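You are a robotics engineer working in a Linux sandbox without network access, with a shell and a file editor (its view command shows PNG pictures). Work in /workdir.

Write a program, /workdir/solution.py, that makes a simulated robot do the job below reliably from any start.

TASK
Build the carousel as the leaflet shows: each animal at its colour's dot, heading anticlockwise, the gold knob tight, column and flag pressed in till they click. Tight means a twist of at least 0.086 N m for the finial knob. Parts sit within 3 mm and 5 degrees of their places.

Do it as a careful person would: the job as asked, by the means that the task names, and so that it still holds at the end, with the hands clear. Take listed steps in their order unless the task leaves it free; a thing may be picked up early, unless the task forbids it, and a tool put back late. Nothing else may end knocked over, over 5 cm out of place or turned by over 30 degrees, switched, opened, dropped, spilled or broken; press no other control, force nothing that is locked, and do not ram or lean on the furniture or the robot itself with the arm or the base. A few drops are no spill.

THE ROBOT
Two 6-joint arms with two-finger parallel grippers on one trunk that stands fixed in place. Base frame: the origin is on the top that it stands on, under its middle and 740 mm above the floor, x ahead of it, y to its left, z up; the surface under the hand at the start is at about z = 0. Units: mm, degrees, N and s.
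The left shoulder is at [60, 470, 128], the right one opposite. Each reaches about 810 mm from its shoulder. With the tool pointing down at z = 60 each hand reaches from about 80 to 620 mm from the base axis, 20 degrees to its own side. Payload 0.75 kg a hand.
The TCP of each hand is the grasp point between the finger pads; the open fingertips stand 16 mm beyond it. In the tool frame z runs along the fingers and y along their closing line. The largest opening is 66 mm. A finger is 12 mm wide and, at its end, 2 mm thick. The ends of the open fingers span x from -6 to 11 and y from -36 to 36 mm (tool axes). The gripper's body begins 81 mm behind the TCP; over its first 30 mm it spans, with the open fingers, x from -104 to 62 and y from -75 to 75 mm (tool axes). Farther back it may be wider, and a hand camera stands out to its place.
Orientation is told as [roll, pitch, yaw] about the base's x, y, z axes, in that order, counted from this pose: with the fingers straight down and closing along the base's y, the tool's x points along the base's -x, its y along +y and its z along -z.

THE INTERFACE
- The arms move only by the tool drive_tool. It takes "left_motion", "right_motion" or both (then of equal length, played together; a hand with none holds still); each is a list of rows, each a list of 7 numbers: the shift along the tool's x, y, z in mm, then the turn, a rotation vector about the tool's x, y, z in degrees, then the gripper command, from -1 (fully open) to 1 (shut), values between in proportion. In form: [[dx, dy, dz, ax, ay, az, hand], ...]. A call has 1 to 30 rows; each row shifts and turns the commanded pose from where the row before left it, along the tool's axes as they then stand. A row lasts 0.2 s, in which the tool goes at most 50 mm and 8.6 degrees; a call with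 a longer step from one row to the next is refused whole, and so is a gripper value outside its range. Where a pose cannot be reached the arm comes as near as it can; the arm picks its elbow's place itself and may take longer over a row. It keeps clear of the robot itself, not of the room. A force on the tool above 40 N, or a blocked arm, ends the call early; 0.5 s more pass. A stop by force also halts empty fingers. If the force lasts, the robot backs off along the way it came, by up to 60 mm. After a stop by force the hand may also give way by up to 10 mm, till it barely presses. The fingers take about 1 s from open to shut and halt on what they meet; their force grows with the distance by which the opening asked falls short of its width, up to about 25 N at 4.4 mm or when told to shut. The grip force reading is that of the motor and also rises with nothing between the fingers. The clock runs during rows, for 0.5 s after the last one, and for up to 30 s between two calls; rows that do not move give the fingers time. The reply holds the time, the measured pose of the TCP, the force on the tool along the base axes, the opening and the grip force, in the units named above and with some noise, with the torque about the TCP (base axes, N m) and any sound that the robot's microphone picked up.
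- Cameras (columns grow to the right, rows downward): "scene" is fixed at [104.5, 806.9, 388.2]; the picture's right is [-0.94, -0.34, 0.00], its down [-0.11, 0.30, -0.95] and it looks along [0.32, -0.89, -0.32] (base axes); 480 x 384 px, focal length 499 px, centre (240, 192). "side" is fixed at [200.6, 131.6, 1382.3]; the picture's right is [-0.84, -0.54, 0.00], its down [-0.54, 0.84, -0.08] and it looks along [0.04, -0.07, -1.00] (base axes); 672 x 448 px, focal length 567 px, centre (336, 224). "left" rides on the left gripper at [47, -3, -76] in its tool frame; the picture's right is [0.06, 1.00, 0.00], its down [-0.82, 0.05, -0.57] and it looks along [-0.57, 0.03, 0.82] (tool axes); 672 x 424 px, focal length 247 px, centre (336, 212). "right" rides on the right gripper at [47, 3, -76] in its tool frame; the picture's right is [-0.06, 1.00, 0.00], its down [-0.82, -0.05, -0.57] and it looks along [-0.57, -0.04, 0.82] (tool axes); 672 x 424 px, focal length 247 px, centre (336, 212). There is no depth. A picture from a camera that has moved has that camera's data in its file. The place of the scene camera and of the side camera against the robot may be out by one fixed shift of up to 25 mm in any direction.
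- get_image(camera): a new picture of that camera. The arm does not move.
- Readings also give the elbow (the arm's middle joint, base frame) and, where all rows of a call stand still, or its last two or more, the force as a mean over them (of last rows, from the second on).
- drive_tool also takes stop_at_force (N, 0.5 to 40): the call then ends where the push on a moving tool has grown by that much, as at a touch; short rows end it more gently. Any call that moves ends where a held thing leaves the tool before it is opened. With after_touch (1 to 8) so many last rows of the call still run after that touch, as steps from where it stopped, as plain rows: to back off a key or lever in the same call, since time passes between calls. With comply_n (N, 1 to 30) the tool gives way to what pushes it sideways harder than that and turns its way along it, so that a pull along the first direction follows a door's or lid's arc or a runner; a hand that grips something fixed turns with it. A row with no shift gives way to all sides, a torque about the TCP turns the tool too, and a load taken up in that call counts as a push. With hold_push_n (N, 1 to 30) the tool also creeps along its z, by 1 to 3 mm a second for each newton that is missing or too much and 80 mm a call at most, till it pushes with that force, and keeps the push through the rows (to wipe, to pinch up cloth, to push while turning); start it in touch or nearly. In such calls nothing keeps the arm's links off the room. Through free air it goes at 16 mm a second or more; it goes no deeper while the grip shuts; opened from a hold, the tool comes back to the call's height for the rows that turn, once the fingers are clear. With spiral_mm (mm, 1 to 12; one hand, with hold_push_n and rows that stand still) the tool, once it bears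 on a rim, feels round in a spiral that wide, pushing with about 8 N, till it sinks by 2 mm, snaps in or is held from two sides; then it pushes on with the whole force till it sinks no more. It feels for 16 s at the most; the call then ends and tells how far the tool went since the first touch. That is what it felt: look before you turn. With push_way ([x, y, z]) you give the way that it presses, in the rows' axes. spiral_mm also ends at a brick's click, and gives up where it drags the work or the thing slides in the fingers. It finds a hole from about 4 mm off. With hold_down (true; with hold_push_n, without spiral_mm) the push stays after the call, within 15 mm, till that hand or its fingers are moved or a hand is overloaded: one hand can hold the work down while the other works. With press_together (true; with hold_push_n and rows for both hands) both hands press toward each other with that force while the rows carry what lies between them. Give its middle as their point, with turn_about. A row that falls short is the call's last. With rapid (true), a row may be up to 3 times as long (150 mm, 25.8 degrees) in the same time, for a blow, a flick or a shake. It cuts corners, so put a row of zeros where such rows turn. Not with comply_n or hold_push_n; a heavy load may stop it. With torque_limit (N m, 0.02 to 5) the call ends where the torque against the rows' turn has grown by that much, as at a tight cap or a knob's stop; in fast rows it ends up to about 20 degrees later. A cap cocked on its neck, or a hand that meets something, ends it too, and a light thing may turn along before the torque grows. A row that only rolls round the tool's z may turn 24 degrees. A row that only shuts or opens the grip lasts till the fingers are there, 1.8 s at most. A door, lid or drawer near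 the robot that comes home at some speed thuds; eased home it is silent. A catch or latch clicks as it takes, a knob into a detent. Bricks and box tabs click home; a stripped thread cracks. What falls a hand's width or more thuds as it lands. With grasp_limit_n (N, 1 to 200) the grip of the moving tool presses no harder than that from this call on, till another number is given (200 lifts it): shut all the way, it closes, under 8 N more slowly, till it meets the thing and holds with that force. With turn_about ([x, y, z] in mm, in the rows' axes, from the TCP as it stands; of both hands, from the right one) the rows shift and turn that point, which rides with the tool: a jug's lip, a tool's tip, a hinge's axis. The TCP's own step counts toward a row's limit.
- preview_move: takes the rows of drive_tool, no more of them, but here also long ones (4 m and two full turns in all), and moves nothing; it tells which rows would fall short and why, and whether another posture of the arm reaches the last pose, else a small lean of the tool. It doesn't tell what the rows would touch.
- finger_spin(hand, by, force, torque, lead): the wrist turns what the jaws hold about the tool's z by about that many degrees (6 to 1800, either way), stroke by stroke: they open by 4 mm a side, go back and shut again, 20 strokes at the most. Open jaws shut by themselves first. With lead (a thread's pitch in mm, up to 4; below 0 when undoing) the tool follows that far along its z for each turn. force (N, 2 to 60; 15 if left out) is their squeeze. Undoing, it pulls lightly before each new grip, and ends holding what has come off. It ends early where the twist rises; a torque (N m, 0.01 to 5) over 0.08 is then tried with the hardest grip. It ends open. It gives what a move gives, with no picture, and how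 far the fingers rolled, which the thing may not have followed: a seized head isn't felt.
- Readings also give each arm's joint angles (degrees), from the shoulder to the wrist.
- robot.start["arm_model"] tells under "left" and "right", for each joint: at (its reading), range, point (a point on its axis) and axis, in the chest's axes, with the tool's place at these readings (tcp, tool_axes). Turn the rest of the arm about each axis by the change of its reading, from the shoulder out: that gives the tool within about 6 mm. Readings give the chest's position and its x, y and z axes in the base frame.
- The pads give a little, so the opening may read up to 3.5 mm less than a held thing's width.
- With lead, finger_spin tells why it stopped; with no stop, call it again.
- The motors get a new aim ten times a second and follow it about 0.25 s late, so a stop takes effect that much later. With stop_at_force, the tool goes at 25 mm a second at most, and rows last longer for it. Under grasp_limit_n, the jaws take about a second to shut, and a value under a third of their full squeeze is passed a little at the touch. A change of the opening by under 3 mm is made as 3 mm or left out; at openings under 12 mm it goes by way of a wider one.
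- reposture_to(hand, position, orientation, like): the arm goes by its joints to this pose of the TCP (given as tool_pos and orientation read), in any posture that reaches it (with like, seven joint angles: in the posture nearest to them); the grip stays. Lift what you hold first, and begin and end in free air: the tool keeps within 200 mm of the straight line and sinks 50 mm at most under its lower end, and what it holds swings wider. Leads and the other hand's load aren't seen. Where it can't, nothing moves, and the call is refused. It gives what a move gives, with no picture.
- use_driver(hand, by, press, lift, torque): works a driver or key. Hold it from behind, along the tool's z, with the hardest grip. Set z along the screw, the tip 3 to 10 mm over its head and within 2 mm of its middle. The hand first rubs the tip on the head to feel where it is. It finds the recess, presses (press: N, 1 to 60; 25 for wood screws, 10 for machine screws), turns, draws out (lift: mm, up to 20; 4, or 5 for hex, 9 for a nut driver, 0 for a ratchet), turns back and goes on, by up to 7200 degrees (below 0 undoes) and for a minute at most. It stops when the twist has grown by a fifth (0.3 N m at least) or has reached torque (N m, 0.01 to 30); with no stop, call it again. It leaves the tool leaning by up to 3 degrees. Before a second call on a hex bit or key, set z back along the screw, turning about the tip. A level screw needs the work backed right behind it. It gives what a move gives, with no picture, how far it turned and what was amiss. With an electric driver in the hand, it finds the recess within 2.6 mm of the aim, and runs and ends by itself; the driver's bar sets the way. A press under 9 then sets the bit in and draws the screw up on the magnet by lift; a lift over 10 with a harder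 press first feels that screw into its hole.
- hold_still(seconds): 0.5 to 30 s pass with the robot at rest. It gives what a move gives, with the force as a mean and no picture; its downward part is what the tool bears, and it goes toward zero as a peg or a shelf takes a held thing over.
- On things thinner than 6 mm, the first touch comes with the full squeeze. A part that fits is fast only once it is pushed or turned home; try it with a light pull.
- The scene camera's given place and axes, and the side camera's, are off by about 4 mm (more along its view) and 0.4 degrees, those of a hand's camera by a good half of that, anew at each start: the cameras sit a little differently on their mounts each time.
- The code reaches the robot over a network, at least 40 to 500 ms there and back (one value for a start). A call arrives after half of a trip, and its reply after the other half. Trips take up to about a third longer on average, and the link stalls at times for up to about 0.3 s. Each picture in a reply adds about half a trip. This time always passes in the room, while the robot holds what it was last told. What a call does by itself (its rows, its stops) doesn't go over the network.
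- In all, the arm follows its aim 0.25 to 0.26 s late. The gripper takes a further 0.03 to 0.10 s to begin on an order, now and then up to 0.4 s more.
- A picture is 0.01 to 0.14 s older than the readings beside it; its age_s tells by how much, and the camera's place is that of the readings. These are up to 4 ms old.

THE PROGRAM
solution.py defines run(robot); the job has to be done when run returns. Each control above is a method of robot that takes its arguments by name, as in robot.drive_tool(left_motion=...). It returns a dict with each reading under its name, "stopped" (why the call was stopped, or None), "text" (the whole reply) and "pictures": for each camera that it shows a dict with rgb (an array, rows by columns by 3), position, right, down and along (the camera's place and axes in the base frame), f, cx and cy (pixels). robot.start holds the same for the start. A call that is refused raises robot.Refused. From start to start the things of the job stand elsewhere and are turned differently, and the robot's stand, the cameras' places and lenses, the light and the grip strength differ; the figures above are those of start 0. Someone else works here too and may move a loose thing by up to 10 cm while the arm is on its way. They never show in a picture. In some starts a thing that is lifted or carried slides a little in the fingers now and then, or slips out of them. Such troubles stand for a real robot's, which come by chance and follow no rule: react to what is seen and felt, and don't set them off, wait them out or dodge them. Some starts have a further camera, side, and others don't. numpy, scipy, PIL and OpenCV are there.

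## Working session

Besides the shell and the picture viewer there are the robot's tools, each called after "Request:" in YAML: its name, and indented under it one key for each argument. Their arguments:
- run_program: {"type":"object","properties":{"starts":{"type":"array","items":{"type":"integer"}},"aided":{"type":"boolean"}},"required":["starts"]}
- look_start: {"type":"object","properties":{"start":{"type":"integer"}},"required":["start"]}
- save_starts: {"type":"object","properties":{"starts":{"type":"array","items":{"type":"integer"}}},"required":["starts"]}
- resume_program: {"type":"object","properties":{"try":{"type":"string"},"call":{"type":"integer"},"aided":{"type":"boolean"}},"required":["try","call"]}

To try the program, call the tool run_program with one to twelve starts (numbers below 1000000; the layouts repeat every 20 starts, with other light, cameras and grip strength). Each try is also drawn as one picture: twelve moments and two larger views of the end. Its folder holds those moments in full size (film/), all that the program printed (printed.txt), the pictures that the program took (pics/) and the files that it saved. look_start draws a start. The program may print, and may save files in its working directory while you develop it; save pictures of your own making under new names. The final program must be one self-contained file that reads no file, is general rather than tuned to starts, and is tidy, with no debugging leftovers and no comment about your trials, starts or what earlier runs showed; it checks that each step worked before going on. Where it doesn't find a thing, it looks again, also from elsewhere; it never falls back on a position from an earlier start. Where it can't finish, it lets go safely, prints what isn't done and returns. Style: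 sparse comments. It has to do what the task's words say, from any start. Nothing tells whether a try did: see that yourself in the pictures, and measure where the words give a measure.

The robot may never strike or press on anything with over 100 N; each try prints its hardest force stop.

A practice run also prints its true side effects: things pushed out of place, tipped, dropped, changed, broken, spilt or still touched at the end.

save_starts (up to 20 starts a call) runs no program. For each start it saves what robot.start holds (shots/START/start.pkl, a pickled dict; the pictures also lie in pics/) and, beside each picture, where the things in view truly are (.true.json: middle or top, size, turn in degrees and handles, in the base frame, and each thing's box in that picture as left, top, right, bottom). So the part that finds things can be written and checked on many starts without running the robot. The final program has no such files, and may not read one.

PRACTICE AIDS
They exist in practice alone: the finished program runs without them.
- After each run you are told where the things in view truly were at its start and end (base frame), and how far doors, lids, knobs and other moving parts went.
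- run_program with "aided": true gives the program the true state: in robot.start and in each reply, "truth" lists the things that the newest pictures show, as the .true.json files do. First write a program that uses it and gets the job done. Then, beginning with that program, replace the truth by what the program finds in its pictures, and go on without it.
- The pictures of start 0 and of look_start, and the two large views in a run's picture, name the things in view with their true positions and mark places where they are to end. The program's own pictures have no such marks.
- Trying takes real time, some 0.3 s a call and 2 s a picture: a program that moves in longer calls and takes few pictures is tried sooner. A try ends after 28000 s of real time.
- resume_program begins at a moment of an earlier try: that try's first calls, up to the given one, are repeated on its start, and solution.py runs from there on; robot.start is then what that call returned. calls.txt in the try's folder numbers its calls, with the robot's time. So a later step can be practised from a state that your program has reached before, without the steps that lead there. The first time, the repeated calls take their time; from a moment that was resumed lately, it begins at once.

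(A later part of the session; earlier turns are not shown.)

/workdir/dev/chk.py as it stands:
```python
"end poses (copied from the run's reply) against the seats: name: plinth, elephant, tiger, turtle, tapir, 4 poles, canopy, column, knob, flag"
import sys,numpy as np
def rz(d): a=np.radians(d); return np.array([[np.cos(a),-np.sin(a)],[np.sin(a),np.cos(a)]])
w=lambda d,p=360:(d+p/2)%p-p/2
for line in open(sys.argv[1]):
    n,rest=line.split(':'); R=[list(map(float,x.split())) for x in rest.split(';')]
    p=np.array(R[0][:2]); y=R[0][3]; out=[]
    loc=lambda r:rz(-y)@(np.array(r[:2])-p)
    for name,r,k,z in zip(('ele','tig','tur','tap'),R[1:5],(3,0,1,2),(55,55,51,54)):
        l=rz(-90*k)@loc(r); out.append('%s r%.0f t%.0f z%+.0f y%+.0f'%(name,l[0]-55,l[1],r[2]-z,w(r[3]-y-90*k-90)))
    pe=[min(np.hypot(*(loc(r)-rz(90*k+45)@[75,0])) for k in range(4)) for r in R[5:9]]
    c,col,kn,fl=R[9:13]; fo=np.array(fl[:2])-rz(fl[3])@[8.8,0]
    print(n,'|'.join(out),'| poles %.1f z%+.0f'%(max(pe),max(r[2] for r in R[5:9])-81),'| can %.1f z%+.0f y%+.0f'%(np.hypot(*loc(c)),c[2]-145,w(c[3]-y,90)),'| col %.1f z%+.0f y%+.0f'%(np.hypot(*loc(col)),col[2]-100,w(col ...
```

View /workdir/runs/027_start223/film.png

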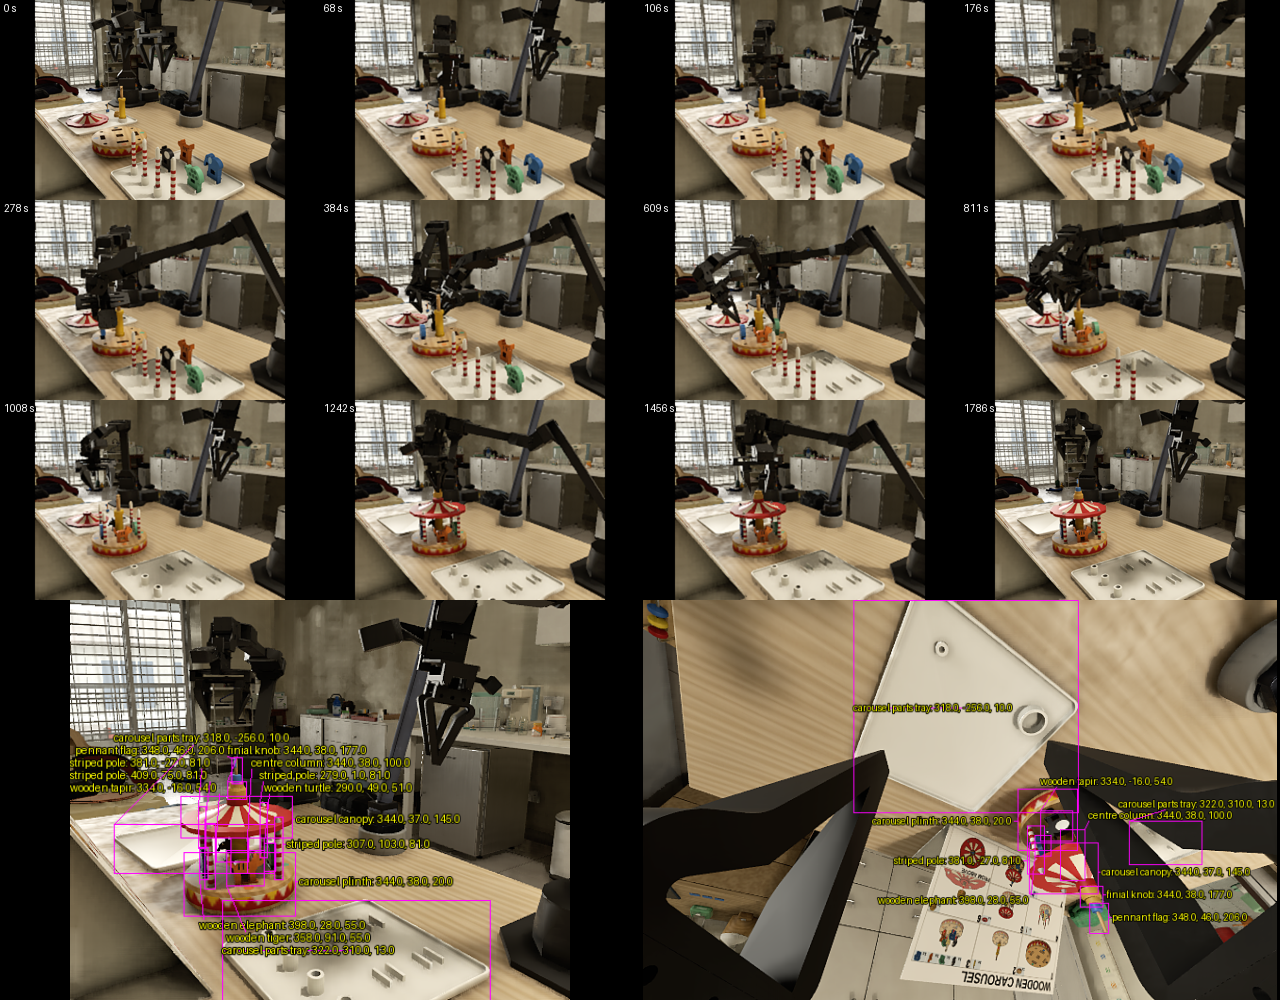

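```bash
cd /workdir; cat > /tmp/e027.txt <<'E'
241:323 45 20 -23;306 -7 55 -23;374 24 55 67;343 97 51 157;271 63 54 -113;295 115 81;254 17 81;393 73 81;351 -24 81;323 45 145 -113;323 45 100 -113;323 45 177;322 54 206 97
223:344 38 20 75;398 28 55 76;358 91 55 165;290 49 51 -105;334 -16 54 -15;307 103 81;279 1 81;409 75 81;381 -27 81;344 37 145 164;344 38 100 -103;344 38 177;348 46 206 61
225:253 74 20 -14;243 19 55 -15;306 60 55 75;264 127 51 166;198 84 54 -105;215 138 81;317 111 81;188 36 81;291 9 81;253 73 145 -105;253 74 100 -104;253 74 177;250 82 206 106
249:335 35 20 36;370 -6 55 36;379 68 55 125;301 79 51 -144;292 0 54 -54;347 109 81;261 48 81;409 23 81;322 -39 81;334 35 145 -144;335 35 100 -146;335 35 177;334 44 206 94
230:248 -60 20 -15;238 -114 55 -15;301 -74 55 75;260 -6 51 164;194 -49 54 -105;212 6 81;314 -23 81;183 -97 81;285 -125 81;249 -60 145 -106;248 -60 100 -104;248 -60 177;254 -53 206 52
234:348 39 20 151;371 89 55 151;300 65 55 -119;324 -11 51 -29;398 15 54 61;327 110 81;276 18 81;420 59 81;368 -34 81;348 39 145 -30;348 39 100 -120;348 39 177;348 48 206 90
236:320 3 20 -166;303 56 55 -167;267 -10 55 -76;336 -50 51 13;373 21 54 104;256 42 81;359 68 81;281 -61 81;384 -36 81;320 3 145 -167;320 3 100 -78;320 3 177;326 10 206 51
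239:275 31 20 -79;222 16 55 -79;285 -23 55 11;328 44 51 101;259 84 54 -169;212 72 81;316 93 81;233 -32 81;337 -11 81;275 31 145 -169;275 31 100 -79;275 31 177;277 39 206 71
224:287 65 20 106;338 85 55 106;271 118 55 -164;235 47 51 -74;306 13 54 17;221 101 81;323 131 81;251 -1 81;352 29 81;287 64 145 -165;287 65 100 -74;287 65 177;284 74 206 105
228:351 9 20 85;407 9 55 85;355 64 55 176;296 11 51 -94;351 -46 54 -5;303 67 81;409 57 81;294 -39 81;399 -48 81;351 9 145 174;351 9 100 -96;351 9 177;350 18 206 99
231:199 88 20 -99;144 92 55 -99;191 34 55 -9;254 82 51 80;204 143 54 171;155 149 81;260 132 81;138 44 81;243 28 81;199 89 145 170;199 88 100 -101;199 88 177;196 97 206 111
220:290 31 20 168;298 85 55 168;236 42 55 -102;281 -23 51 -12;345 23 54 77;250 94 81;353 71 81;227 -9 81;331 -32 81;290 31 145 168;290 31 100 -100;290 31 177;294 39 206 62
E
python3 dev/chk.py /tmp/e027.txt; awk '$1>770' runs/027_start223/calls.txt | awk '{printf "%s:%s:%s ", $1,$2,substr($4,1,3)}' | fold -w 200; echo; ls runs/027_start223/pics | grep png | tail -52 | tr '\n' ' '; cat runs/027_start223/pics/$(ls runs/027_start223/pics | grep json | tail -1)
```

```text
241 ele r-0 t5 z+0 y+0|tig r0 t1 z+0 y+0|tur r1 t2 z+0 y+0|tap r-0 t4 z+0 y+0 | poles 0.5 z+0 | can 0.0 z+0 y+0 | col 0.0 z+0 y+0 | knob 0.0 z+0 | flag 0.3 z+0
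223 ele r-0 t4 z+0 y+1|tig r-0 t0 z+0 y+0|tur r0 t3 z+0 y+0|tap r-0 t4 z+0 y+0 | poles 0.5 z+0 | can 1.0 z+0 y-1 | col 0.0 z+0 y+2 | knob 0.0 z+0 | flag 0.4 z+0
225 ele r1 t4 z+0 y-1|tig r-0 t-1 z+0 y-1|tur r-1 t2 z+0 y+0|tap r1 t4 z+0 y-1 | poles 1.7 z+0 | can 1.0 z+0 y-1 | col 0.0 z+0 y+0 | knob 0.0 z+0 | flag 0.7 z+0
249 ele r-1 t4 z+0 y+0|tig r-0 t1 z+0 y-1|tur r1 t2 z+0 y+0|tap r0 t3 z+0 y+0 | poles 1.3 z+0 | can 1.0 z+0 y+0 | col 0.0 z+0 y-2 | knob 0.0 z+0 | flag 0.4 z+0
230 ele r-0 t4 z+0 y+0|tig r-0 t0 z+0 y+0|tur r0 t2 z+0 y-1|tap r0 t3 z+0 y+0 | poles 1.8 z+0 | can 1.0 z+0 y-1 | col 0.0 z+0 y+1 | knob 0.0 z+0 | flag 0.6 z+0
234 ele r-0 t4 z+0 y+0|tig r-0 t1 z+0 y+0|tur r0 t3 z+0 y+0|tap r0 t3 z+0 y+0 | poles 1.1 z+0 | can 0.0 z+0 y-1 | col 0.0 z+0 y-1 | knob 0.0 z+0 | flag 0.2 z+0
236 ele r1 t4 z+0 y-1|tig r-0 t-0 z+0 y+0|tur r0 t3 z+0 y-1|tap r1 t5 z+0 y+0 | poles 0.8 z+0 | can 0.0 z+0 y-1 | col 0.0 z+0 y-2 | knob 0.0 z+0 | flag 0.5 z+0
239 ele r-0 t5 z+0 y+0|tig r-0 t-0 z+0 y+0|tur r-0 t3 z+0 y+0|tap r0 t6 z+0 y+0 | poles 1.2 z+0 | can 0.0 z+0 y+0 | col 0.0 z+0 y+0 | knob 0.0 z+0 | flag 0.9 z+0
224 ele r-0 t5 z+0 y+0|tig r0 t1 z+0 y+0|tur r-0 t3 z+0 y+0|tap r0 t4 z+0 y+1 | poles 0.7 z+0 | can 1.0 z+0 y-1 | col 0.0 z+0 y+0 | knob 0.0 z+0 | flag 0.9 z+0
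228 ele r1 t5 z+0 y+0|tig r0 t1 z+0 y+1|tur r-0 t3 z+0 y+1|tap r-0 t5 z+0 y+0 | poles 0.6 z+0 | can 0.0 z+0 y-1 | col 0.0 z+0 y-1 | knob 0.0 z+0 | flag 0.5 z+0
231 ele r-0 t5 z+0 y+0|tig r-0 t1 z+0 y+0|tur r0 t3 z+0 y-1|tap r0 t4 z+0 y+0 | poles 0.7 z+0 | can 1.0 z+0 y-1 | col 0.0 z+0 y-2 | knob 0.0 z+0 | flag 0.8 z+0
220 ele r-1 t3 z+0 y+0|tig r0 t0 z+0 y+0|tur r-0 t2 z+0 y+0|tap r0 t4 z+0 y-1 | poles 0.9 z+0 | can 0.0 z+0 y+0 | col 0.0 z+0 y+2 | knob 0.0 z+0 | flag 0.3 z+0
771:1392.5:dri 772:1393.7:dri 773:1394.9:dri 774:1396.0:dri 775:1397.2:dri 776:1398.4:dri 777:1400.5:dri 778:1401.7:dri 779:1402.8:dri 780:1404.0:dri 781:1405.3:dri 782:1406.5:dri 783:1407.7:dri 784:1
408.9:dri 785:1410.1:dri 786:1412.3:dri 787:1413.7:dri 788:1415.9:dri 789:1418.2:dri 790:1420.4:dri 791:1422.6:dri 792:1424.8:dri 793:1427.0:dri 794:1429.2:dri 795:1431.4:dri 796:1433.6:dri 797:1434.8
:dri 798:1436.0:dri 799:1437.7:dri 800:1439.5:dri 801:1439.9:get 802:1447.3:dri 803:1449.2:dri 804:1449.7:get 805:1452.0:dri 806:1453.2:dri 807:1454.4:dri 808:1455.7:dri 809:1457.9:dri 810:1459.1:dri 
811:1460.9:dri 812:1462.4:dri 813:1464.1:dri 814:1465.7:dri 815:1467.3:dri 816:1469.1:dri 817:1470.7:dri 818:1472.3:dri 819:1473.9:dri 820:1475.5:dri 821:1477.1:dri 822:1478.5:dri 823:1480.1:dri 824:1
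482.2:dri 825:1482.6:get 826:1490.2:dri 827:1491.7:dri 828:1492.1:get 829:1497.2:dri 830:1497.7:get 831:1501.5:dri 832:1505.6:dri 833:1506.0:get 834:1510.8:dri 835:1511.4:get 836:1519.1:dri 837:1520.5
:dri 838:1521.8:dri 839:1522.3:get 840:1524.4:dri 841:1524.9:get 842:1526.7:dri 843:1528.4:dri 844:1530.0:dri 845:1531.6:dri 846:1533.3:dri 847:1535.1:dri 848:1536.3:dri 849:1537.7:dri 850:1539.3:dri 
851:1541.2:dri 852:1547.6:dri 853:1548.1:get 854:1556.2:dri 855:1556.8:get 856:1561.5:dri 857:1561.9:get 858:1569.6:dri 859:1571.2:dri 860:1572.6:dri 861:1573.1:get 862:1575.2:dri 863:1575.7:get 864:1
577.4:dri 865:1578.8:dri 866:1580.6:dri 867:1582.0:dri 868:1583.4:dri 869:1584.8:dri 870:1586.5:dri 871:1592.8:dri 872:1593.3:get 873:1601.9:dri 874:1602.3:get 875:1607.1:dri 876:1607.6:get 877:1615.4
:dri 878:1617.0:dri 879:1618.3:dri 880:1618.8:get 881:1620.9:dri 882:1621.4:get 883:1623.2:dri 884:1625.0:dri 885:1626.4:dri 886:1627.8:dri 887:1629.2:dri 888:1631.0:dri 889:1637.3:dri 890:1637.8:get 
891:1646.5:dri 892:1647.0:get 893:1651.7:dri 894:1652.2:get 895:1659.8:dri 896:1661.0:dri 897:1662.5:dri 898:1662.9:get 899:1665.0:dri 900:1665.5:get 901:1667.2:dri 902:1669.0:dri 903:1670.4:dri 904:1
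671.8:dri 905:1673.2:dri 906:1674.8:dri 907:1676.6:dri 908:1682.2:dri 909:1682.7:get 910:1690.8:dri 911:1691.3:get 912:1696.0:dri 913:1696.5:get 914:1703.9:dri 915:1705.4:dri 916:1705.8:get 917:1708.0
:dri 918:1708.6:get 919:1710.2:dri 920:1711.6:dri 921:1713.0:dri 922:1714.8:dri 923:1716.2:dri 924:1717.8:dri 925:1720.6:dri 926:1721.0:get 927:1728.3:dri 928:1728.8:get 929:1738.3:dri 930:1739.9:dri 
931:1741.7:dri 932:1742.2:get 933:1742.9:get 934:1745.0:dri 935:1745.5:get 936:1746.2:get 937:1747.9:dri 938:1749.1:dri 939:1750.3:dri 940:1751.5:dri 941:1752.7:dri 942:1753.9:dri 943:1755.1:dri 944:1
756.2:dri 945:1757.4:dri 946:1758.6:dri 947:1762.3:dri 948:1763.4:dri 949:1764.6:dri 950:1765.8:dri 951:1767.0:dri 952:1768.3:dri 953:1770.8:dri 954:1771.3:get 955:1772.0:get 956:1779.6:dri 957:1781.2
:dri 958:1785.4:dri 
690_right.png 694_left.png 695_right.png 697_left.png 698_right.png 715_left.png 716_right.png 720_left.png 721_right.png 724_left.png 727_left.png 752_left.png 755_left.png 779_left.png 783_left.png 820_left.png 824_left.png 860_left.png 863_left.png 885_left.png 888_left.png 890_left.png 893_right.png 895_right.png 899_right.png 901_right.png 914_right.png 916_right.png 918_right.png 922_right.png 924_right.png 933_right.png 935_right.png 937_right.png 942_right.png 944_right.png 952_right.png 954_right.png 956_right.png 960_right.png 962_right.png 971_right.png 973_right.png 975_right.png 979_right.png 981_right.png 989_right.png 991_right.png 995_left.png 996_right.png 998_left.png 999_right.png {"position": [301.6, -41.6, 275.8], "right": [-0.8052, 0.5799, 0.1241], "down": [0.3301, 0.2645, 0.9062], "along": [0.4927, 0.7706, -0.4044], "f": 247.1, "cx": 336.0, "cy": 212.0, "age_s": 0.09}
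```

```bash
cd /workdir; cat dev/mont.py; grep -n "FLAG" dev/kit.py; sed -n '/^def by_ends/,$p' dev/kit.py
```

```text
import sys,cv2,numpy as np
def mont(ims,out,cols=2,labels=None):
    h=max(i.shape[0] for i in ims);w=max(i.shape[1] for i in ims)
    L=[]
    for k,i in enumerate(ims):
        c=np.zeros((h,w,3),np.uint8);c[:i.shape[0],:i.shape[1]]=i
        if labels: cv2.putText(c,str(labels[k]),(4,16),0,.55,(255,0,255),2)
        L.append(c)
    while len(L)%cols: L.append(np.zeros_like(c))
    cv2.imwrite(out,np.vstack([np.hstack(L[i:i+cols]) for i in range(0,len(L),cols)]))
if __name__=='__main__':
    cols=int(sys.argv[1]); fs=sys.argv[2:]
    mont([cv2.imread(f) for f in fs],'/tmp/m.png',cols,[f.split('/')[-1][:-4] for f in fs])
203:COLUMN, POLE, CANOPY, KNOB, FLAG = column(), pole(), canopy(), knob(), flag()
```

```bash
cd /workdir/runs/027_start223/pics; python3 ../../../dev/mont.py 3 899_right.png 901_right.png 914_right.png 922_right.png 924_right.png 933_right.png 962_right.png 981_right.png 989_right.png; for n in 899 901 922 924 942 944 960 962 979 981; do echo $n $(cat ${n}_right.json | cut -c1-150); done; sed -n '/^def flag/,/^COLUMN/p' ../../../dev/kit.py; sed -n '1,110p' ../../../dev/kit.py
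```

```text
899 {"position": [328.5, -379.2, 114.1], "right": [-0.4701, -0.8824, 0.0179], "down": [-0.3336, 0.1965, 0.922], "along": [-0.8171, 0.4274, -0.3868], "f":
901 {"position": [313.9, -392.2, 102.9], "right": [-0.6331, -0.7738, 0.0204], "down": [-0.2913, 0.2626, 0.9199], "along": [-0.7171, 0.5765, -0.3917], "f":
922 {"position": [228.4, -243.8, 115.9], "right": [0.997, -0.0635, 0.0422], "down": [-0.0668, -0.4596, 0.8856], "along": [-0.0369, -0.8858, -0.4626], "f":
924 {"position": [229.9, -246.3, 91.2], "right": [0.9981, -0.0575, 0.018], "down": [-0.0386, -0.3796, 0.9243], "along": [-0.0463, -0.9234, -0.3811], "f":
942 {"position": [228.0, -242.6, 116.4], "right": [0.9978, -0.0464, 0.0463], "down": [-0.0625, -0.4577, 0.8869], "along": [-0.0199, -0.8879, -0.4596], "f"
944 {"position": [229.6, -245.9, 89.9], "right": [0.9987, -0.0452, 0.0214], "down": [-0.0364, -0.3618, 0.9315], "along": [-0.0344, -0.9312, -0.363], "f":
960 {"position": [212.0, -247.0, 113.7], "right": [0.9937, 0.098, 0.0545], "down": [-0.0044, -0.4519, 0.8921], "along": [0.1121, -0.8867, -0.4486], "f": 2
962 {"position": [215.8, -254.0, 96.9], "right": [0.9944, 0.1027, 0.0226], "down": [0.0251, -0.4401, 0.8976], "along": [0.1021, -0.8921, -0.4402], "f": 24
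979 {"position": [195.1, -251.0, 112.6], "right": [0.9585, 0.2807, 0.0501], "down": [0.0832, -0.4432, 0.8925], "along": [0.2727, -0.8514, -0.4481], "f": 2
981 {"position": [198.7, -258.9, 98.9], "right": [0.9567, 0.2902, 0.0242], "down": [0.1083, -0.4319, 0.8954], "along": [0.2702, -0.854, -0.4446], "f": 247
def flag():
    collar, stick, half, low = 7.8, 2.5, 1.5, 7.6
    pieces = [Cone(3, 3, 0, low, WOOD), Cone(collar, collar, low, 18.4, BLUE), Cone(stick, stick, 17, 47.2, WOOD),
              Plate([[(2, 30.6), (25.0, 38.0), (2, 45.6)]], -half, half, BLUE, 'xzy')]
    by_stick = [grip for lean in (10, 20, 30, 40, -10, -20, -30)
                for grip in grips([(0, 0, 20.6 + polar(1, abs(lean)) @ [5, 7])], 11, 2 * stick, 20, [lean], [0, 180])]
    by_collar = grips([(0, 0, 15.5)], 13.5, 2 * collar, 50, ASLANT, range(60, 301, 15))
    return Kind(pieces, 360, step=24, holder=[Cone(8, 8, 0, 7, BAND)], stands=False, depth=low, rise=18,
                upright=by_stick, falls=(Y_UP, Y_DOWN), side=by_collar)


PLINTH = Kind(plinth(), 360, span=90, step=6)
ANIMALS = {'tiger': tiger(), 'turtle': turtle(), 'tapir': tapir(), 'elephant': elephant()}
COLUMN, POLE, CANOPY, KNOB, FLAG = column(), pole(), canopy(), knob(), flag()
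from kin import *


# ---------------------------------------------------------------- the kit

ANY, BLACK, HOLE, WOOD, RED, WHITE, YELLOW, GOLD, BLUE, PALE, GREEN, MOSS, ORANGE, HAND, BAND = range(15)
VAGUE = (BAND,)
SHADES = np.log(12 + np.array([
    (185, 165, 138), (35, 32, 30), (85, 55, 30), (220, 170, 105), (150, 30, 28), (205, 192, 172), (200, 150, 22),
    (165, 118, 38), (45, 82, 132), (110, 130, 145), (95, 155, 108), (45, 85, 52), (195, 88, 30), (30, 27, 24),
    (170, 90, 50)], float))


def contrast(a, b):
    """Weights on log RGB that tell paint b from paint a, mostly by hue, and the step to expect."""
    step = SHADES[b] - SHADES[a]
    grey = step.mean(-1, keepdims=True)
    dark = np.isin([a, b], (BLACK, HOLE, MOSS, HAND))
    weights = unit(np.where(dark.any(0)[:, None], grey + 0 * step, step - 0.85 * grey))
    vague = np.isin([a, b], VAGUE).any(0) | dark.all(0)
    return weights, np.where(vague, 0, (weights * step).sum(-1))


TAKING, SNUG, LEAVING = 18.0, 9.0, 8.0


class Grip:
    """A way to hold a part: the tool's pose in the part's frame; final if the part can be mounted so."""

    def __init__(self, T, width, cost, final, spare=TAKING):
        self.T, self.width, self.cost, self.final, self.spare = T, width, cost, final, spare


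def grips(points, pad, width, best, leans, headings=range(0, 360, 15), final=True):
    """The earlier points and the leans near the best one are preferred."""
    return [Grip(behind(leaning(point, heading, lean), pad), width, 0.5 * i + abs(abs(lean) - best) / 20, final)
            for i, point in enumerate(points) for heading in headings for lean in leans]


X_UP, Y_UP, Y_DOWN, UPSIDE_DOWN = map(rot, np.radians([(0, -90, 0), (90, 0, 0), (-90, 0, 0), (180, 0, 0)]))
ON_RUMP, ON_NOSE, ON_BACK = map(rot, np.radians([(0, -82, 0), (0, 74, 0), (0, -175, 0)]))


class Kind:
    """A part's shape and how to handle it.

    It looks the same after a turn by period (0: round) and much the same after the twins' turns. It takes the
    upright grips where it stands and the side grips where it lies in one of its falls. Depth is how far it sinks
    into its seat, and rise how far over the seat's mouth it is brought first.
    """

    def __init__(self, pieces, period, twins=(), span=None, step=15, holder=(), upright=(), falls=(), side=(),
                 stands=True, depth=0.0, rise=25.0):
        self.pieces, self.holder, self.period, self.step = pieces, list(holder), period, step
        self.twins, self.span = [pose(R=rz(yaw)) for yaw in twins], span or period or 1
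        self.upright_grips, self.side_grips, self.falls, self.stands = upright, side, falls, stands
        self.depth, self.rise = depth, rise
        cloud = np.vstack([piece.points() for piece in pieces])
        self.cloud = cloud[np.unique(np.rint(cloud / 3.5), axis=0, return_index=True)[1]]
        self.middle = UP * cloud[:, 2].max() / 2
        self.hull = cloud[ConvexHull(cloud).vertices]

    def resting(self, R):
        """That attitude, on the ground and with the part's middle over the origin."""
        return pose(-np.r_[(R @ self.middle)[:2], (self.hull @ R[2]).min()], R)

    def standing(self):
        return [pose(R=rz(yaw)) for yaw in np.arange(0, self.span, self.step)]

    def lying(self):
        return [self.resting(rz(yaw) @ R) for R in self.falls for yaw in range(0, 360, 15)]


DECK = 40.0
TRAY_FLOOR = 4.0
DOTS = ORANGE, GREEN, BLACK, BLUE


def plinth():
    rim, square, long, wide, hole, dot = 89.4, 11.3, 18.3, 7.2, 5.3, 7.9
    pieces = [Cone(90, 90, 0, DECK - 0.15, BAND), Cone(rim, rim, DECK - 0.15, DECK, WOOD),
              block(-square, square, -square, square, DECK, DECK + 0.05, HOLE)]
    for k, paint in enumerate(DOTS):
        pieces += [Cone(dot, dot, DECK + 0.25, DECK + 0.45, paint, polar(76, 90 * k)),
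                   Cone(hole, hole, DECK, DECK + 0.05, HOLE, polar(75, 90 * k + 45)),
                   Plate([rect(55 - wide, 55 + wide, -long, long) @ rz(90 * k)[:2, :2].T], DECK, DECK + 0.05, HOLE)]
    return pieces


def animal(paint, shapes, mark, marks):
    """Heads along x, with the origin under the middle of its tab; the first shape is its body."""
    long, wide, thick = 17.4, 6.8, 7.0
    legs = [rect(-18.0, -9.4, 21, 40), rect(4.9, 13.8, 21, 40)]
    pieces = ([block(-long, long, -wide, wide, 0, 20.7, paint)]
              + [Plate([shape], -thick, thick, paint, 'xzy') for shape in legs + shapes]
              + [Plate([shape], y, y + 0.15, mark, 'xzy') for shape in marks for y in (-thick - 0.15, thick)])
    rails = [block(-17, 17, y, y + 5, 0, 8, BAND) for y in (-12.5, 7.5)]
    back = shapes[0][:, 1].max()

    def by_faces(leans, z, best, final):
        return [grip for heading, side in ((0, 1), (180, -1)) for lean in leans for grip in
                grips([(-2 - 6 * side * np.sign(lean), 0, z)], 8, 2 * thick, best, [lean], [heading], final)]

    ways = by_faces(range(-40, 56, 5), 47, 30, True)
    by_ends = by_faces((70, 90, 110, -55, -70, -90, -110), 44, 70, False)
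    from_below = by_faces((130, 155, 180, -130, -155), 12, 150, False)
    by_tab = [grip for y, way in itertools.product((-1, 1), repeat=2)
              for lean, z in ((45, 6), (55, 8), (70, 9), (90, 10), (110, 10), (130, 10))
              for grip in grips([(0, 1.5 * y, z)], 16, 2 * long, 50, [way * lean], [-90 * y * way], False)]
    by_height = [Grip(behind(leaning((-4, 0, back / 2), heading + swing, 90), 16) @ pose(R=rz(roll)), back, 2.5, False)
```

View /tmp/m.png

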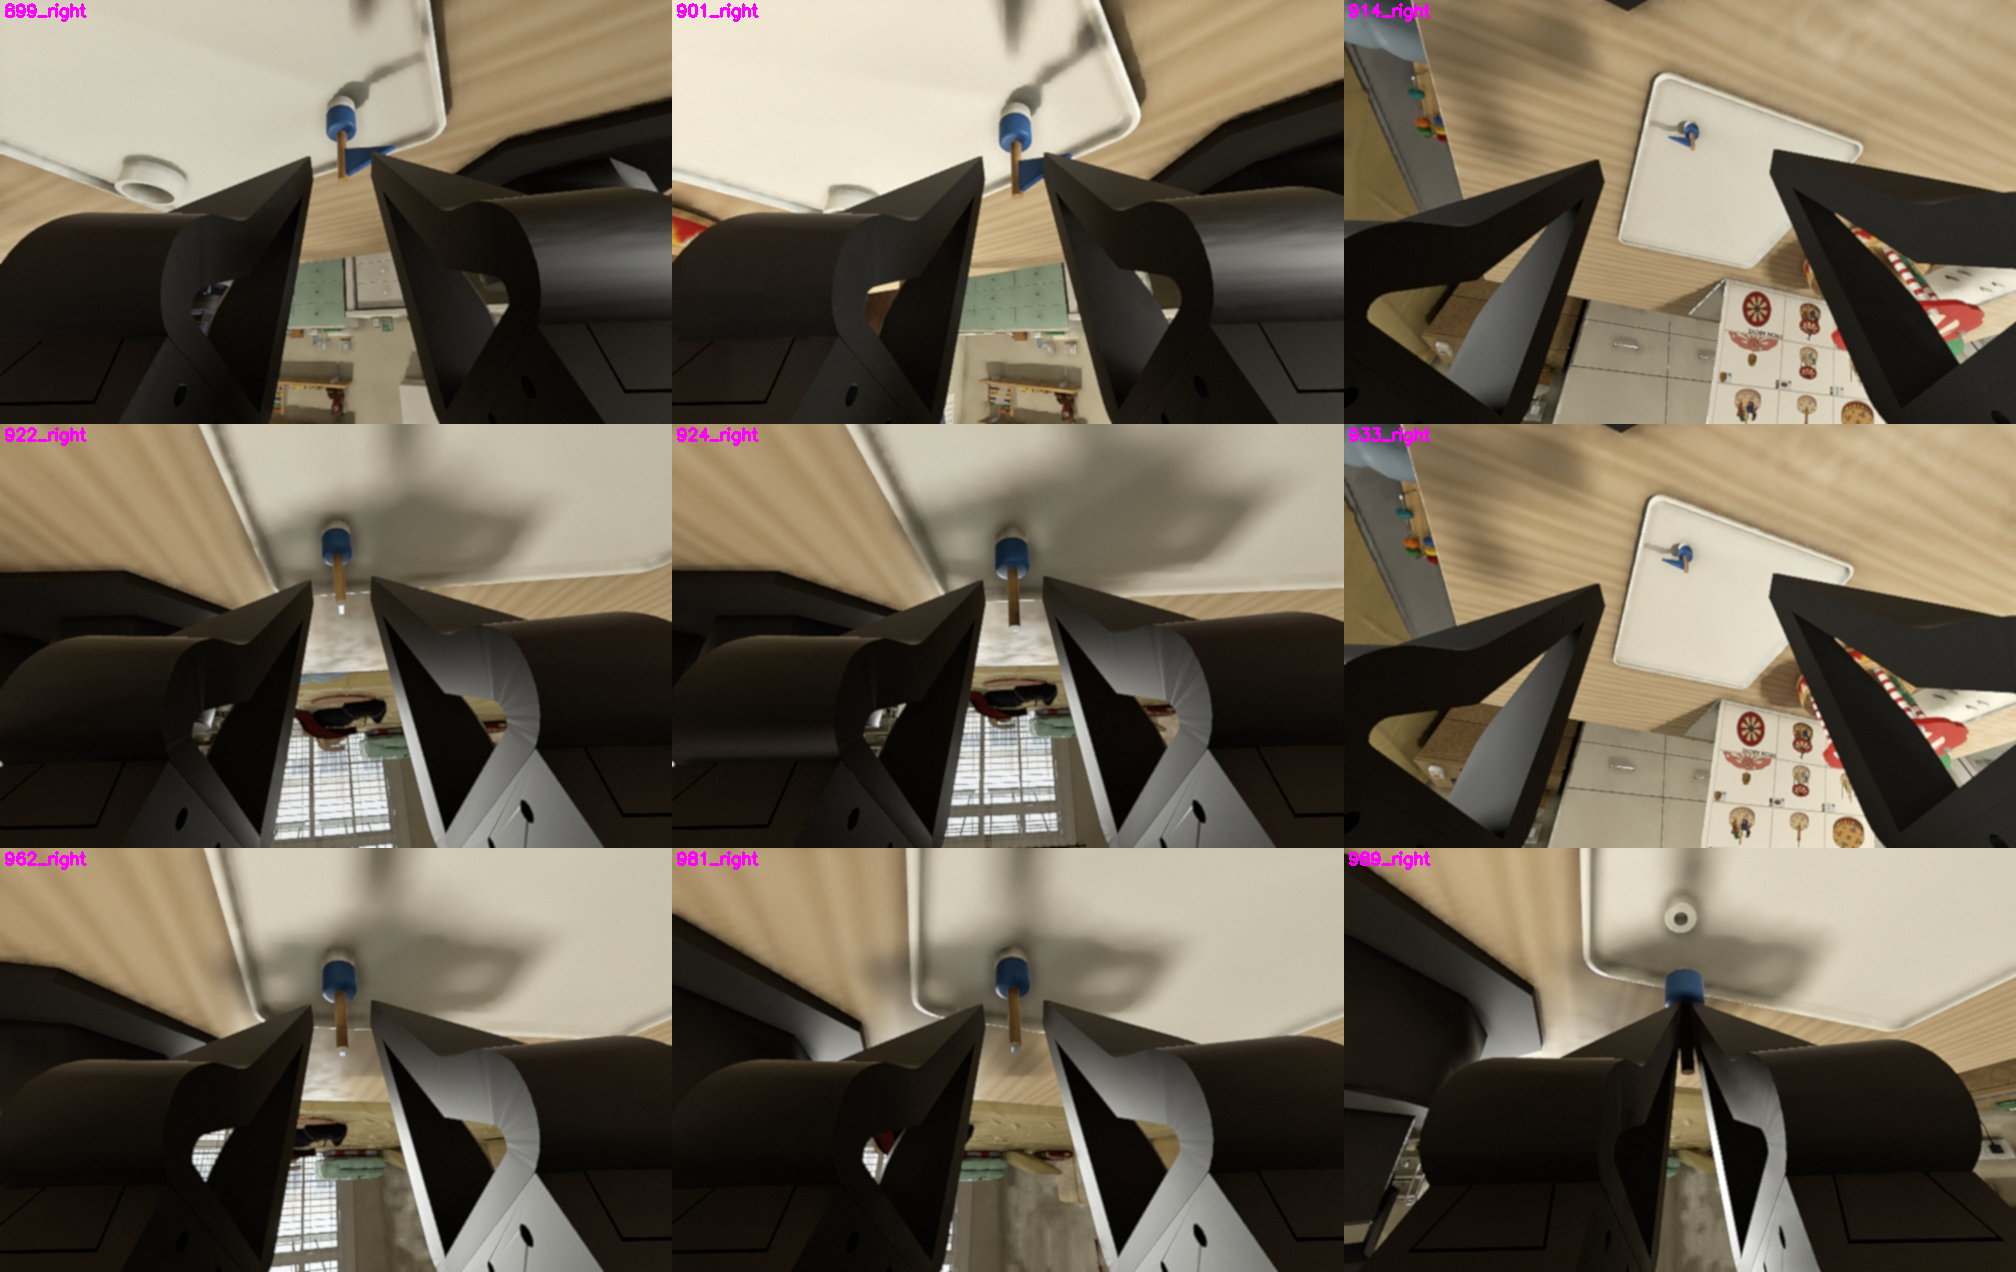

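```bash
cd /workdir/dev; export OMP_NUM_THREADS=1 OPENBLAS_NUM_THREADS=1; cat world.py | sed -n 1,365p
```

```text
from kit import *


# ---------------------------------------------------------------- estimate

def skew(v):
    return np.array([[0, -v[2], v[1]], [v[2], 0, -v[0]], [-v[1], v[0], 0]])


def twists_at(p, R):
    """Twists, taken at the base's origin, of shifts along and turns about the axes R at p."""
    return np.block([[R, skew(p) @ R], [np.zeros((3, 3)), R]])


class Belief:
    """One Gaussian over the errors of the arms, the cameras and the things' poses."""

    def __init__(self):
        self.P = np.zeros((0, 0))
        self.nodes = []

    def add(self, node, cov):
        n = len(self.P)
        node.cols = slice(n, n + len(cov))
        self.P = np.pad(self.P, (0, len(cov)))
        self.nodes.append(node)
        self.loosen(node, cov)

    def loosen(self, node, cov, keep=1.0):
        self.P[node.cols] *= keep
        self.P[:, node.cols] *= keep
        self.P[node.cols, node.cols] += cov

    def step(self, dx):
        for node in self.nodes:
            node.shift(dx[node.cols])

    def slope(self, thing, other):
        """How the thing, seen from the other, is nudged by each unknown."""
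        J = np.zeros((6, len(self.P)))
        thing.add_twists(J, 1)
        if other:
            other.add_twists(J, -1)
        J[:3] -= skew(thing.T[:3, 3]) @ J[3:]
        return J

    def doubt(self, thing, other, loose=()):
        """The covariance of the thing as seen from the other, with the play of these things added."""
        G = self.slope(thing, other)
        return G @ self.P @ G.T + sum(G[:, node.cols] @ node.play @ G[:, node.cols].T for node in loose)

    def update(self, thing, other, T, info):
        """Takes in that the thing is at T as seen from the other, with that information matrix."""
        start = other.T
        seen, total = inv(start) @ T, np.zeros(len(self.P))
        for _ in range(3):
            turn = np.kron(np.eye(2), other.T[:3, :3] @ start[:3, :3].T)
            G, L = self.slope(thing, other), turn @ info @ turn.T
            K = self.P @ G.T @ np.linalg.solve(np.eye(6) + L @ G @ self.P @ G.T, L)
            dx = K @ (between(thing.T, other.T @ seen) + G @ total) - total
            self.step(dx)
            total += dx
        self.P -= K @ G @ self.P
        self.P = (self.P + self.P.T) / 2


class Node:
    """A frame with an uncertain pose in its parent's frame."""

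    def __init__(self, belief, cov, local=None, parent=None):
        self.belief, self.parent = belief, parent
        self.local = np.eye(4) if local is None else local
        belief.add(self, cov)

    @property
    def T(self):
        return self.parent.T @ self.local if self.parent else self.local

    def shift(self, d):
        self.local = nudge(self.local, d)

    def add_twists(self, J, sign):
        if self.parent:
            self.parent.add_twists(J, sign)
        J[:, self.cols] += sign * twists_at(self.T[:3, 3], self.parent.T[:3, :3] if self.parent else np.eye(3))


class Tool:
    """A hand's true pose: its reading, put right for joint offsets, sag and the arm's seat."""

    def __init__(self, belief, chain):
        self.chain, self.x = chain, np.zeros(14)
        self.read = self.known = None
        belief.add(self, np.diag(np.r_[np.radians([2.5] * 6 + [1.0] * 5), 1.0, 1.0, 1.0] ** 2))

    def model(self, read):
        q = self.chain.joints(read)
        points, axes, _ = self.chain.frames(q)
        lever = np.cross(axes, apply(read, [-10, 0, -120]) - points)[:, 2] / 1000
        gains = np.c_[np.eye(6), np.diag(lever)[:, 1:5], np.eye(6)[1] * np.sin(q[1]) * 0.3]
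        bent = self.chain.frames(q + gains @ self.x[:11])
        T = pose(self.x[11:]) @ bent[2] @ inv(self.chain.tool(q)) @ read
        return T, np.c_[np.r_[np.cross(bent[0], bent[1]).T, bent[1].T] @ gains, np.eye(6)[:, :3]]

    def reading_for(self, T):
        read = T
        for _ in range(3):
            read = read @ inv(self.model(read)[0]) @ T
        return read

    def set(self, read):
        self.read, self.known = read, None

    @property
    def T(self):
        self.known = self.known or self.model(self.read)
        return self.known[0]

    def shift(self, d):
        self.x, self.known = self.x + d, None

    def add_twists(self, J, sign):
        self.known = self.known or self.model(self.read)
        J[:, self.cols] += sign * self.known[1]


class Thing(Node):
    def __init__(self, belief, name, kind):
        super().__init__(belief, spread(1, 1))
        self.name, self.kind, self.pieces = name, kind, kind.pieces + kind.holder
        self.found = self.missed = self.built = False
        self.play, self.lever = spread(1, 1), np.eye(6)

    def put(self, T, play, parent=None, pivot=None):
        """Sets the pose anew; play is how it may come to differ, in the parent's axes and about the pivot."""
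        self.parent, self.found = parent, True
        self.local = inv(parent.T) @ T if parent else T
        self.lever = np.eye(6) if pivot is None else twists_at(pivot - self.local[:3, 3], np.eye(3))
        self.play = self.lever @ play @ self.lever.T
        self.belief.loosen(self, self.play, 0)

    @property
    def middle(self):
        return apply(self.T, self.kind.middle)


# ---------------------------------------------------------------- pictures

GAMMA = 2.2


def picture_pose(picture):
    U, _, V = np.linalg.svd(np.c_[picture['right'], picture['down'], picture['along']])
    return pose(picture['position'], U @ V)


class View:
    def __init__(self, picture, node):
        self.rgb = np.asarray(picture['rgb'], np.float32)
        self.light = 255 * (self.rgb / 255) ** GAMMA
        self.soft = cv2.GaussianBlur(np.log(self.rgb + 12), (0, 0), 1.2)
        self.f, self.centre = picture['f'], np.array([picture['cx'], picture['cy']]) - 0.5
        self.corner = np.array(self.rgb.shape[1::-1]) - 1
        self.node, self.covered = node, None

    def project(self, X):
        Y = apply(inv(self.node.T), X)
        return Y[..., :2] / np.maximum(Y[..., 2:], 1) * self.f + self.centre

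    def shows(self, uv, border=4):
        return (uv > border).all(-1) & (uv < self.corner - border).all(-1)

    def cover(self, bodies):
        """Marks what these bodies take up of the picture."""
        grid = np.stack(np.meshgrid(*[np.arange(0, n + 4, 4) for n in self.corner]), -1)
        who = cast(bodies, self.node.T[:3, 3], self.rays(grid.reshape(-1, 2)))[2]
        self.covered = (who >= 0).reshape(grid.shape[:2])

    def free(self, uv):
        cell = np.clip(uv / 4 + 0.5, 0, self.corner // 4).astype(int)
        return self.shows(uv) & ~self.covered[cell[..., 1], cell[..., 0]]

    def rays(self, uv):
        return unit(np.c_[(uv - self.centre) / self.f, np.ones(len(uv))]) @ self.node.T[:3, :3].T

    def slopes(self, X, n, origin):
        """Pixels that the points move along n as their body is nudged about the origin."""
        C = self.node.T
        Y = apply(inv(C), X)
        g = np.c_[n, -(n * Y[:, :2]).sum(1) / Y[:, 2]] * (self.f / Y[:, 2:]) @ C[:3, :3].T
        return np.c_[g, np.cross(X - origin, g)]


class Prospect(View):
    """What a camera would take in from another pose."""

    def __init__(self, view, T):
        self.f, self.centre, self.corner = view.f, view.centre, view.corner
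        self.node, self.T = self, T


def sample(image, uv):
    flat = uv.reshape(-1, uv.shape[-2], 2).astype(np.float32)
    out = cv2.remap(image, flat, None, cv2.INTER_LINEAR, borderMode=cv2.BORDER_REPLICATE)
    return out.reshape(uv.shape[:-1] + (3,))


def cast(bodies, eye, D):
    """Depth, paint and number of the body that each ray meets first."""
    depth, paint, who = np.full(len(D), np.inf), np.full(len(D), ANY), np.full(len(D), -1)
    for i, (pieces, T) in enumerate(bodies):
        o, rays = apply(inv(T), eye), D @ T[:3, :3]
        m = np.array([piece.middle for piece in pieces]) - o
        near = np.maximum(m @ rays.T, 0) ** 2 > ((m * m).sum(1) - [piece.size ** 2 for piece in pieces])[:, None]
        for j in np.flatnonzero(near.any(1)):
            k = np.flatnonzero(near[j])
            t = pieces[j].hit(o, rays[k])
            nearer = t < depth[k]
            k = k[nearer]
            depth[k], who[k] = t[nearer], i
            paint[k] = pieces[j].paint_at(o + rays[k] * depth[k, None])
    return depth, paint, who


def edge_weight(count):
    """What one of so many border points tells, in pixels to the power of -2."""
    return 1 / (0.3 ** 2 * (2 + count / 40))


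class Edges:
    """Points on those colour borders of a body that a view should show."""

    def __init__(self, view, pieces, T, others, side=1.5, gap=3.5, border=4):
        eye = view.node.T[:3, 3]
        o = apply(inv(T), eye)
        curves = [p.curves(o, max(1.0, gap * norm(p.middle - o) / view.f)) for p in pieces if p.paint not in VAGUE]
        X, way = np.vstack([c[0] for c in curves]), np.vstack([c[1] for c in curves])
        uv = view.project(apply(T, X))
        k = view.shows(uv, border)
        X, uv = X[k], uv[k]
        W = apply(T, X)
        n = unit(view.project(apply(T, X + 0.1 * way[k])) - uv)[:, ::-1] * [-1, 1]
        across = np.array([-side, side, 0, -side - 3, side + 3])
        rays = view.rays((uv[:, None] + across[:, None] * n[:, None]).reshape(-1, 2))
        depth, paint, who = [a.reshape(-1, 5) for a in cast([(pieces, T)] + others, eye, rays)]
        nearer = np.linalg.norm(W - eye, axis=1)[:, None] - depth
        k = (who[:, :2] == 0).any(1) & (nearer[:, 2] < 2.5) & ~((who != 0) & (nearer > 4))[:, :2].any(1)
        k &= ~((paint == HAND) & (who != 0)).any(1)
        self.weights, size = contrast(paint[:, 0], paint[:, 1])
        k &= size > 0.2
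        self.X, self.n, self.weights = X[k], n[k], self.weights[k] / size[k, None]
        self.backed = (who[k, :2] >= 0).all(1)

    def __len__(self):
        return len(self.X)

    def strength(self, view, uv, k, side):
        step = sample(view.soft, uv + side * self.n[k]) - sample(view.soft, uv - side * self.n[k])
        return np.clip((step * self.weights[k]).sum(-1), -0.4, 0.7)

    def few(self, count):
        return np.linspace(0, len(self) - 1, min(count, len(self))).astype(int)

    def match(self, view, uv, span):
        """Offsets along the normals to the borders that the picture shows, and where there is one."""
        s = np.arange(-span - 3, span + 3.1, 0.5)
        line = uv[:, None] + s[:, None] * self.n[:, None]
        along = (self.n[:, ::-1] * [-1, 1])[:, None]
        C = sum(sample(view.light, line + j * along) for j in (-1, 0, 1)) / 3
        level = (np.log(255 * (C / 255) ** (1 / GAMMA) + 12) * self.weights[:, None]).sum(-1)
        step, s = level[:, 9:-3] - level[:, 3:-9], s[6:-6]
        peak = np.pad((step[:, 1:-1] >= step[:, :-2]) & (step[:, 1:-1] > step[:, 2:]), ((0, 0), (1, 1)))
        score = (peak & (step > 0.25)) * np.minimum(step, 0.7) * np.exp(-0.5 * (s / (0.8 * span)) ** 2)
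        j, rows = score.argmax(1), np.arange(len(uv))
        window = C[rows[:, None], j[:, None] + np.arange(2, 11)]
        window = window - window[:, :1]
        mix = (window * window[:, -1:]).sum(-1) / np.maximum((window[:, -1:] ** 2).sum(-1), 0.01)
        return s[j] + 2.25 - 0.5 * np.clip(mix, -0.1, 1.1).sum(1), score[rows, j] > 0


class Fit:
    """A body's pose in one view, found from a guess and its covariance."""
    FLOOR = spread(0.12, 0.08)

    def __init__(self, view, pieces, guess, doubt, others, rng):
        self.T, self.quality = guess, 0.0
        edges = Edges(view, pieces, self.T, others)
        self.count = len(edges)
        if self.count < 12:
            return
        prior = np.linalg.inv(doubt)
        self.grope(view, edges, doubt, rng)
        for i, span in enumerate((6, 5, 4, 3, 2.5, 2, 2)):
            if i in (2, 5) and apart(drawn, self.T, 0.5, 1) > 1 or i == 0:
                edges, drawn = Edges(view, pieces, self.T, others), self.T
            self.count = len(edges)
            if self.count < 12:
                return
            W = apply(self.T, edges.X)
            offset, found = edges.match(view, view.project(W), span)
            J, d = view.slopes(W, edges.n, self.T[:3, 3]), np.zeros(6)
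            for scale in (span / 2, span / 4, span / 4):
                w = found / (1 + ((offset - J @ d) / scale) ** 2) ** 2 * edge_weight(self.count)
                info, pull = J.T @ (w[:, None] * J), J.T @ (w * offset)
                d = np.linalg.solve(info + prior, pull + prior @ between(self.T, guess))
            origin, self.T = self.T, nudge(self.T, d)
        self.edges, self.good = edges, found & (abs(offset - J @ d) < 0.9)
        self.quality = self.good.mean()
        self.seen = nudge(origin, np.linalg.solve(info + 0.01 * prior, pull + 0.01 * prior @ d))
        self.info = info
        self.blur(self.FLOOR)

    def blur(self, cov):
        self.info = np.linalg.solve(np.eye(6) + self.info @ cov, self.info)

    @property
    def merit(self):
        return self.quality * self.count / (self.count + 8)

    def grope(self, view, edges, doubt, rng):
        """Tries random poses within the doubt, ever closer round the best so far."""
        k = edges.few(90)
        root, guess = np.linalg.cholesky(doubt), self.T
        arm = edges.X[k] @ guess[:3, :3].T
        blur = np.sqrt(np.mean((view.slopes(arm + guess[:3, 3], edges.n[k], guess[:3, 3]) @ root) ** 2) * 6)
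        best, scale = np.zeros(6), 1.3
        while blur * scale > 1.5:
            z = best + scale * np.r_[np.zeros((1, 6)), rng.normal(size=(int(min(2500, 150 * blur * scale)), 6))]
            d = z @ root.T
            X = guess[:3, 3] + d[:, None, :3] + arm @ Rotation.from_rotvec(d[:, 3:]).as_matrix().transpose(0, 2, 1)
            uv = view.project(X)
            score = (edges.strength(view, uv, k, np.clip(0.4 * blur * scale, 2, 3.5)) * view.shows(uv)).mean(1)
            best, scale = z[np.argmax(score - 0.003 * (z * z).sum(1))], scale * 0.45
        self.T = nudge(guess, root @ best)


def scan(view, pieces, rests, centre, reach, keep):
    """The likeliest poses within reach of a centre, for the given ways to rest."""
    hits, count = [], int(np.ceil(reach / 60))
    tile = 2 * reach / count
    shifts = np.array([(x, y, 0) for x, y in itertools.product(np.arange(-tile / 2, tile / 2, 3.5), repeat=2)])
    for ij in itertools.product(np.arange(count) - (count - 1) / 2, repeat=2):
        middle = centre + tile * np.r_[ij, 0]
        near = shifts[on_table(middle + shifts) & view.shows(view.project(middle + shifts), -40)]
        for rest in rests if len(near) else []:
            T = pose(middle) @ rest
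            edges = Edges(view, pieces, T, [], side=2, gap=5, border=-120)
            if len(edges) < 10:
                continue
            k = edges.few(50)
            uv = view.project(apply(T, edges.X[k]) + near[:, None])
            free = view.free(uv)
            score = (edges.strength(view, uv, k, 2.5) * free).sum(1) / (0.5 * free.sum(1) + 0.5 * len(k) + 6)
            for _ in range(2):
                hits.append((score.max(), pose(near[score.argmax()]) @ T))
                score[np.linalg.norm(near - near[score.argmax()], axis=1) < 25] = -1
    best = []
    for _, T in sorted(hits, key=lambda hit: -hit[0])[:200]:
        if len(best) < keep and all(apart(T, B, 12, 20) > 1 for B in best):
            best.append(T)
    return best


def on_table(X):
    return (X[..., 0] > 60) & (X[..., 0] < 500) & (abs(X[..., 1]) < 620)
```

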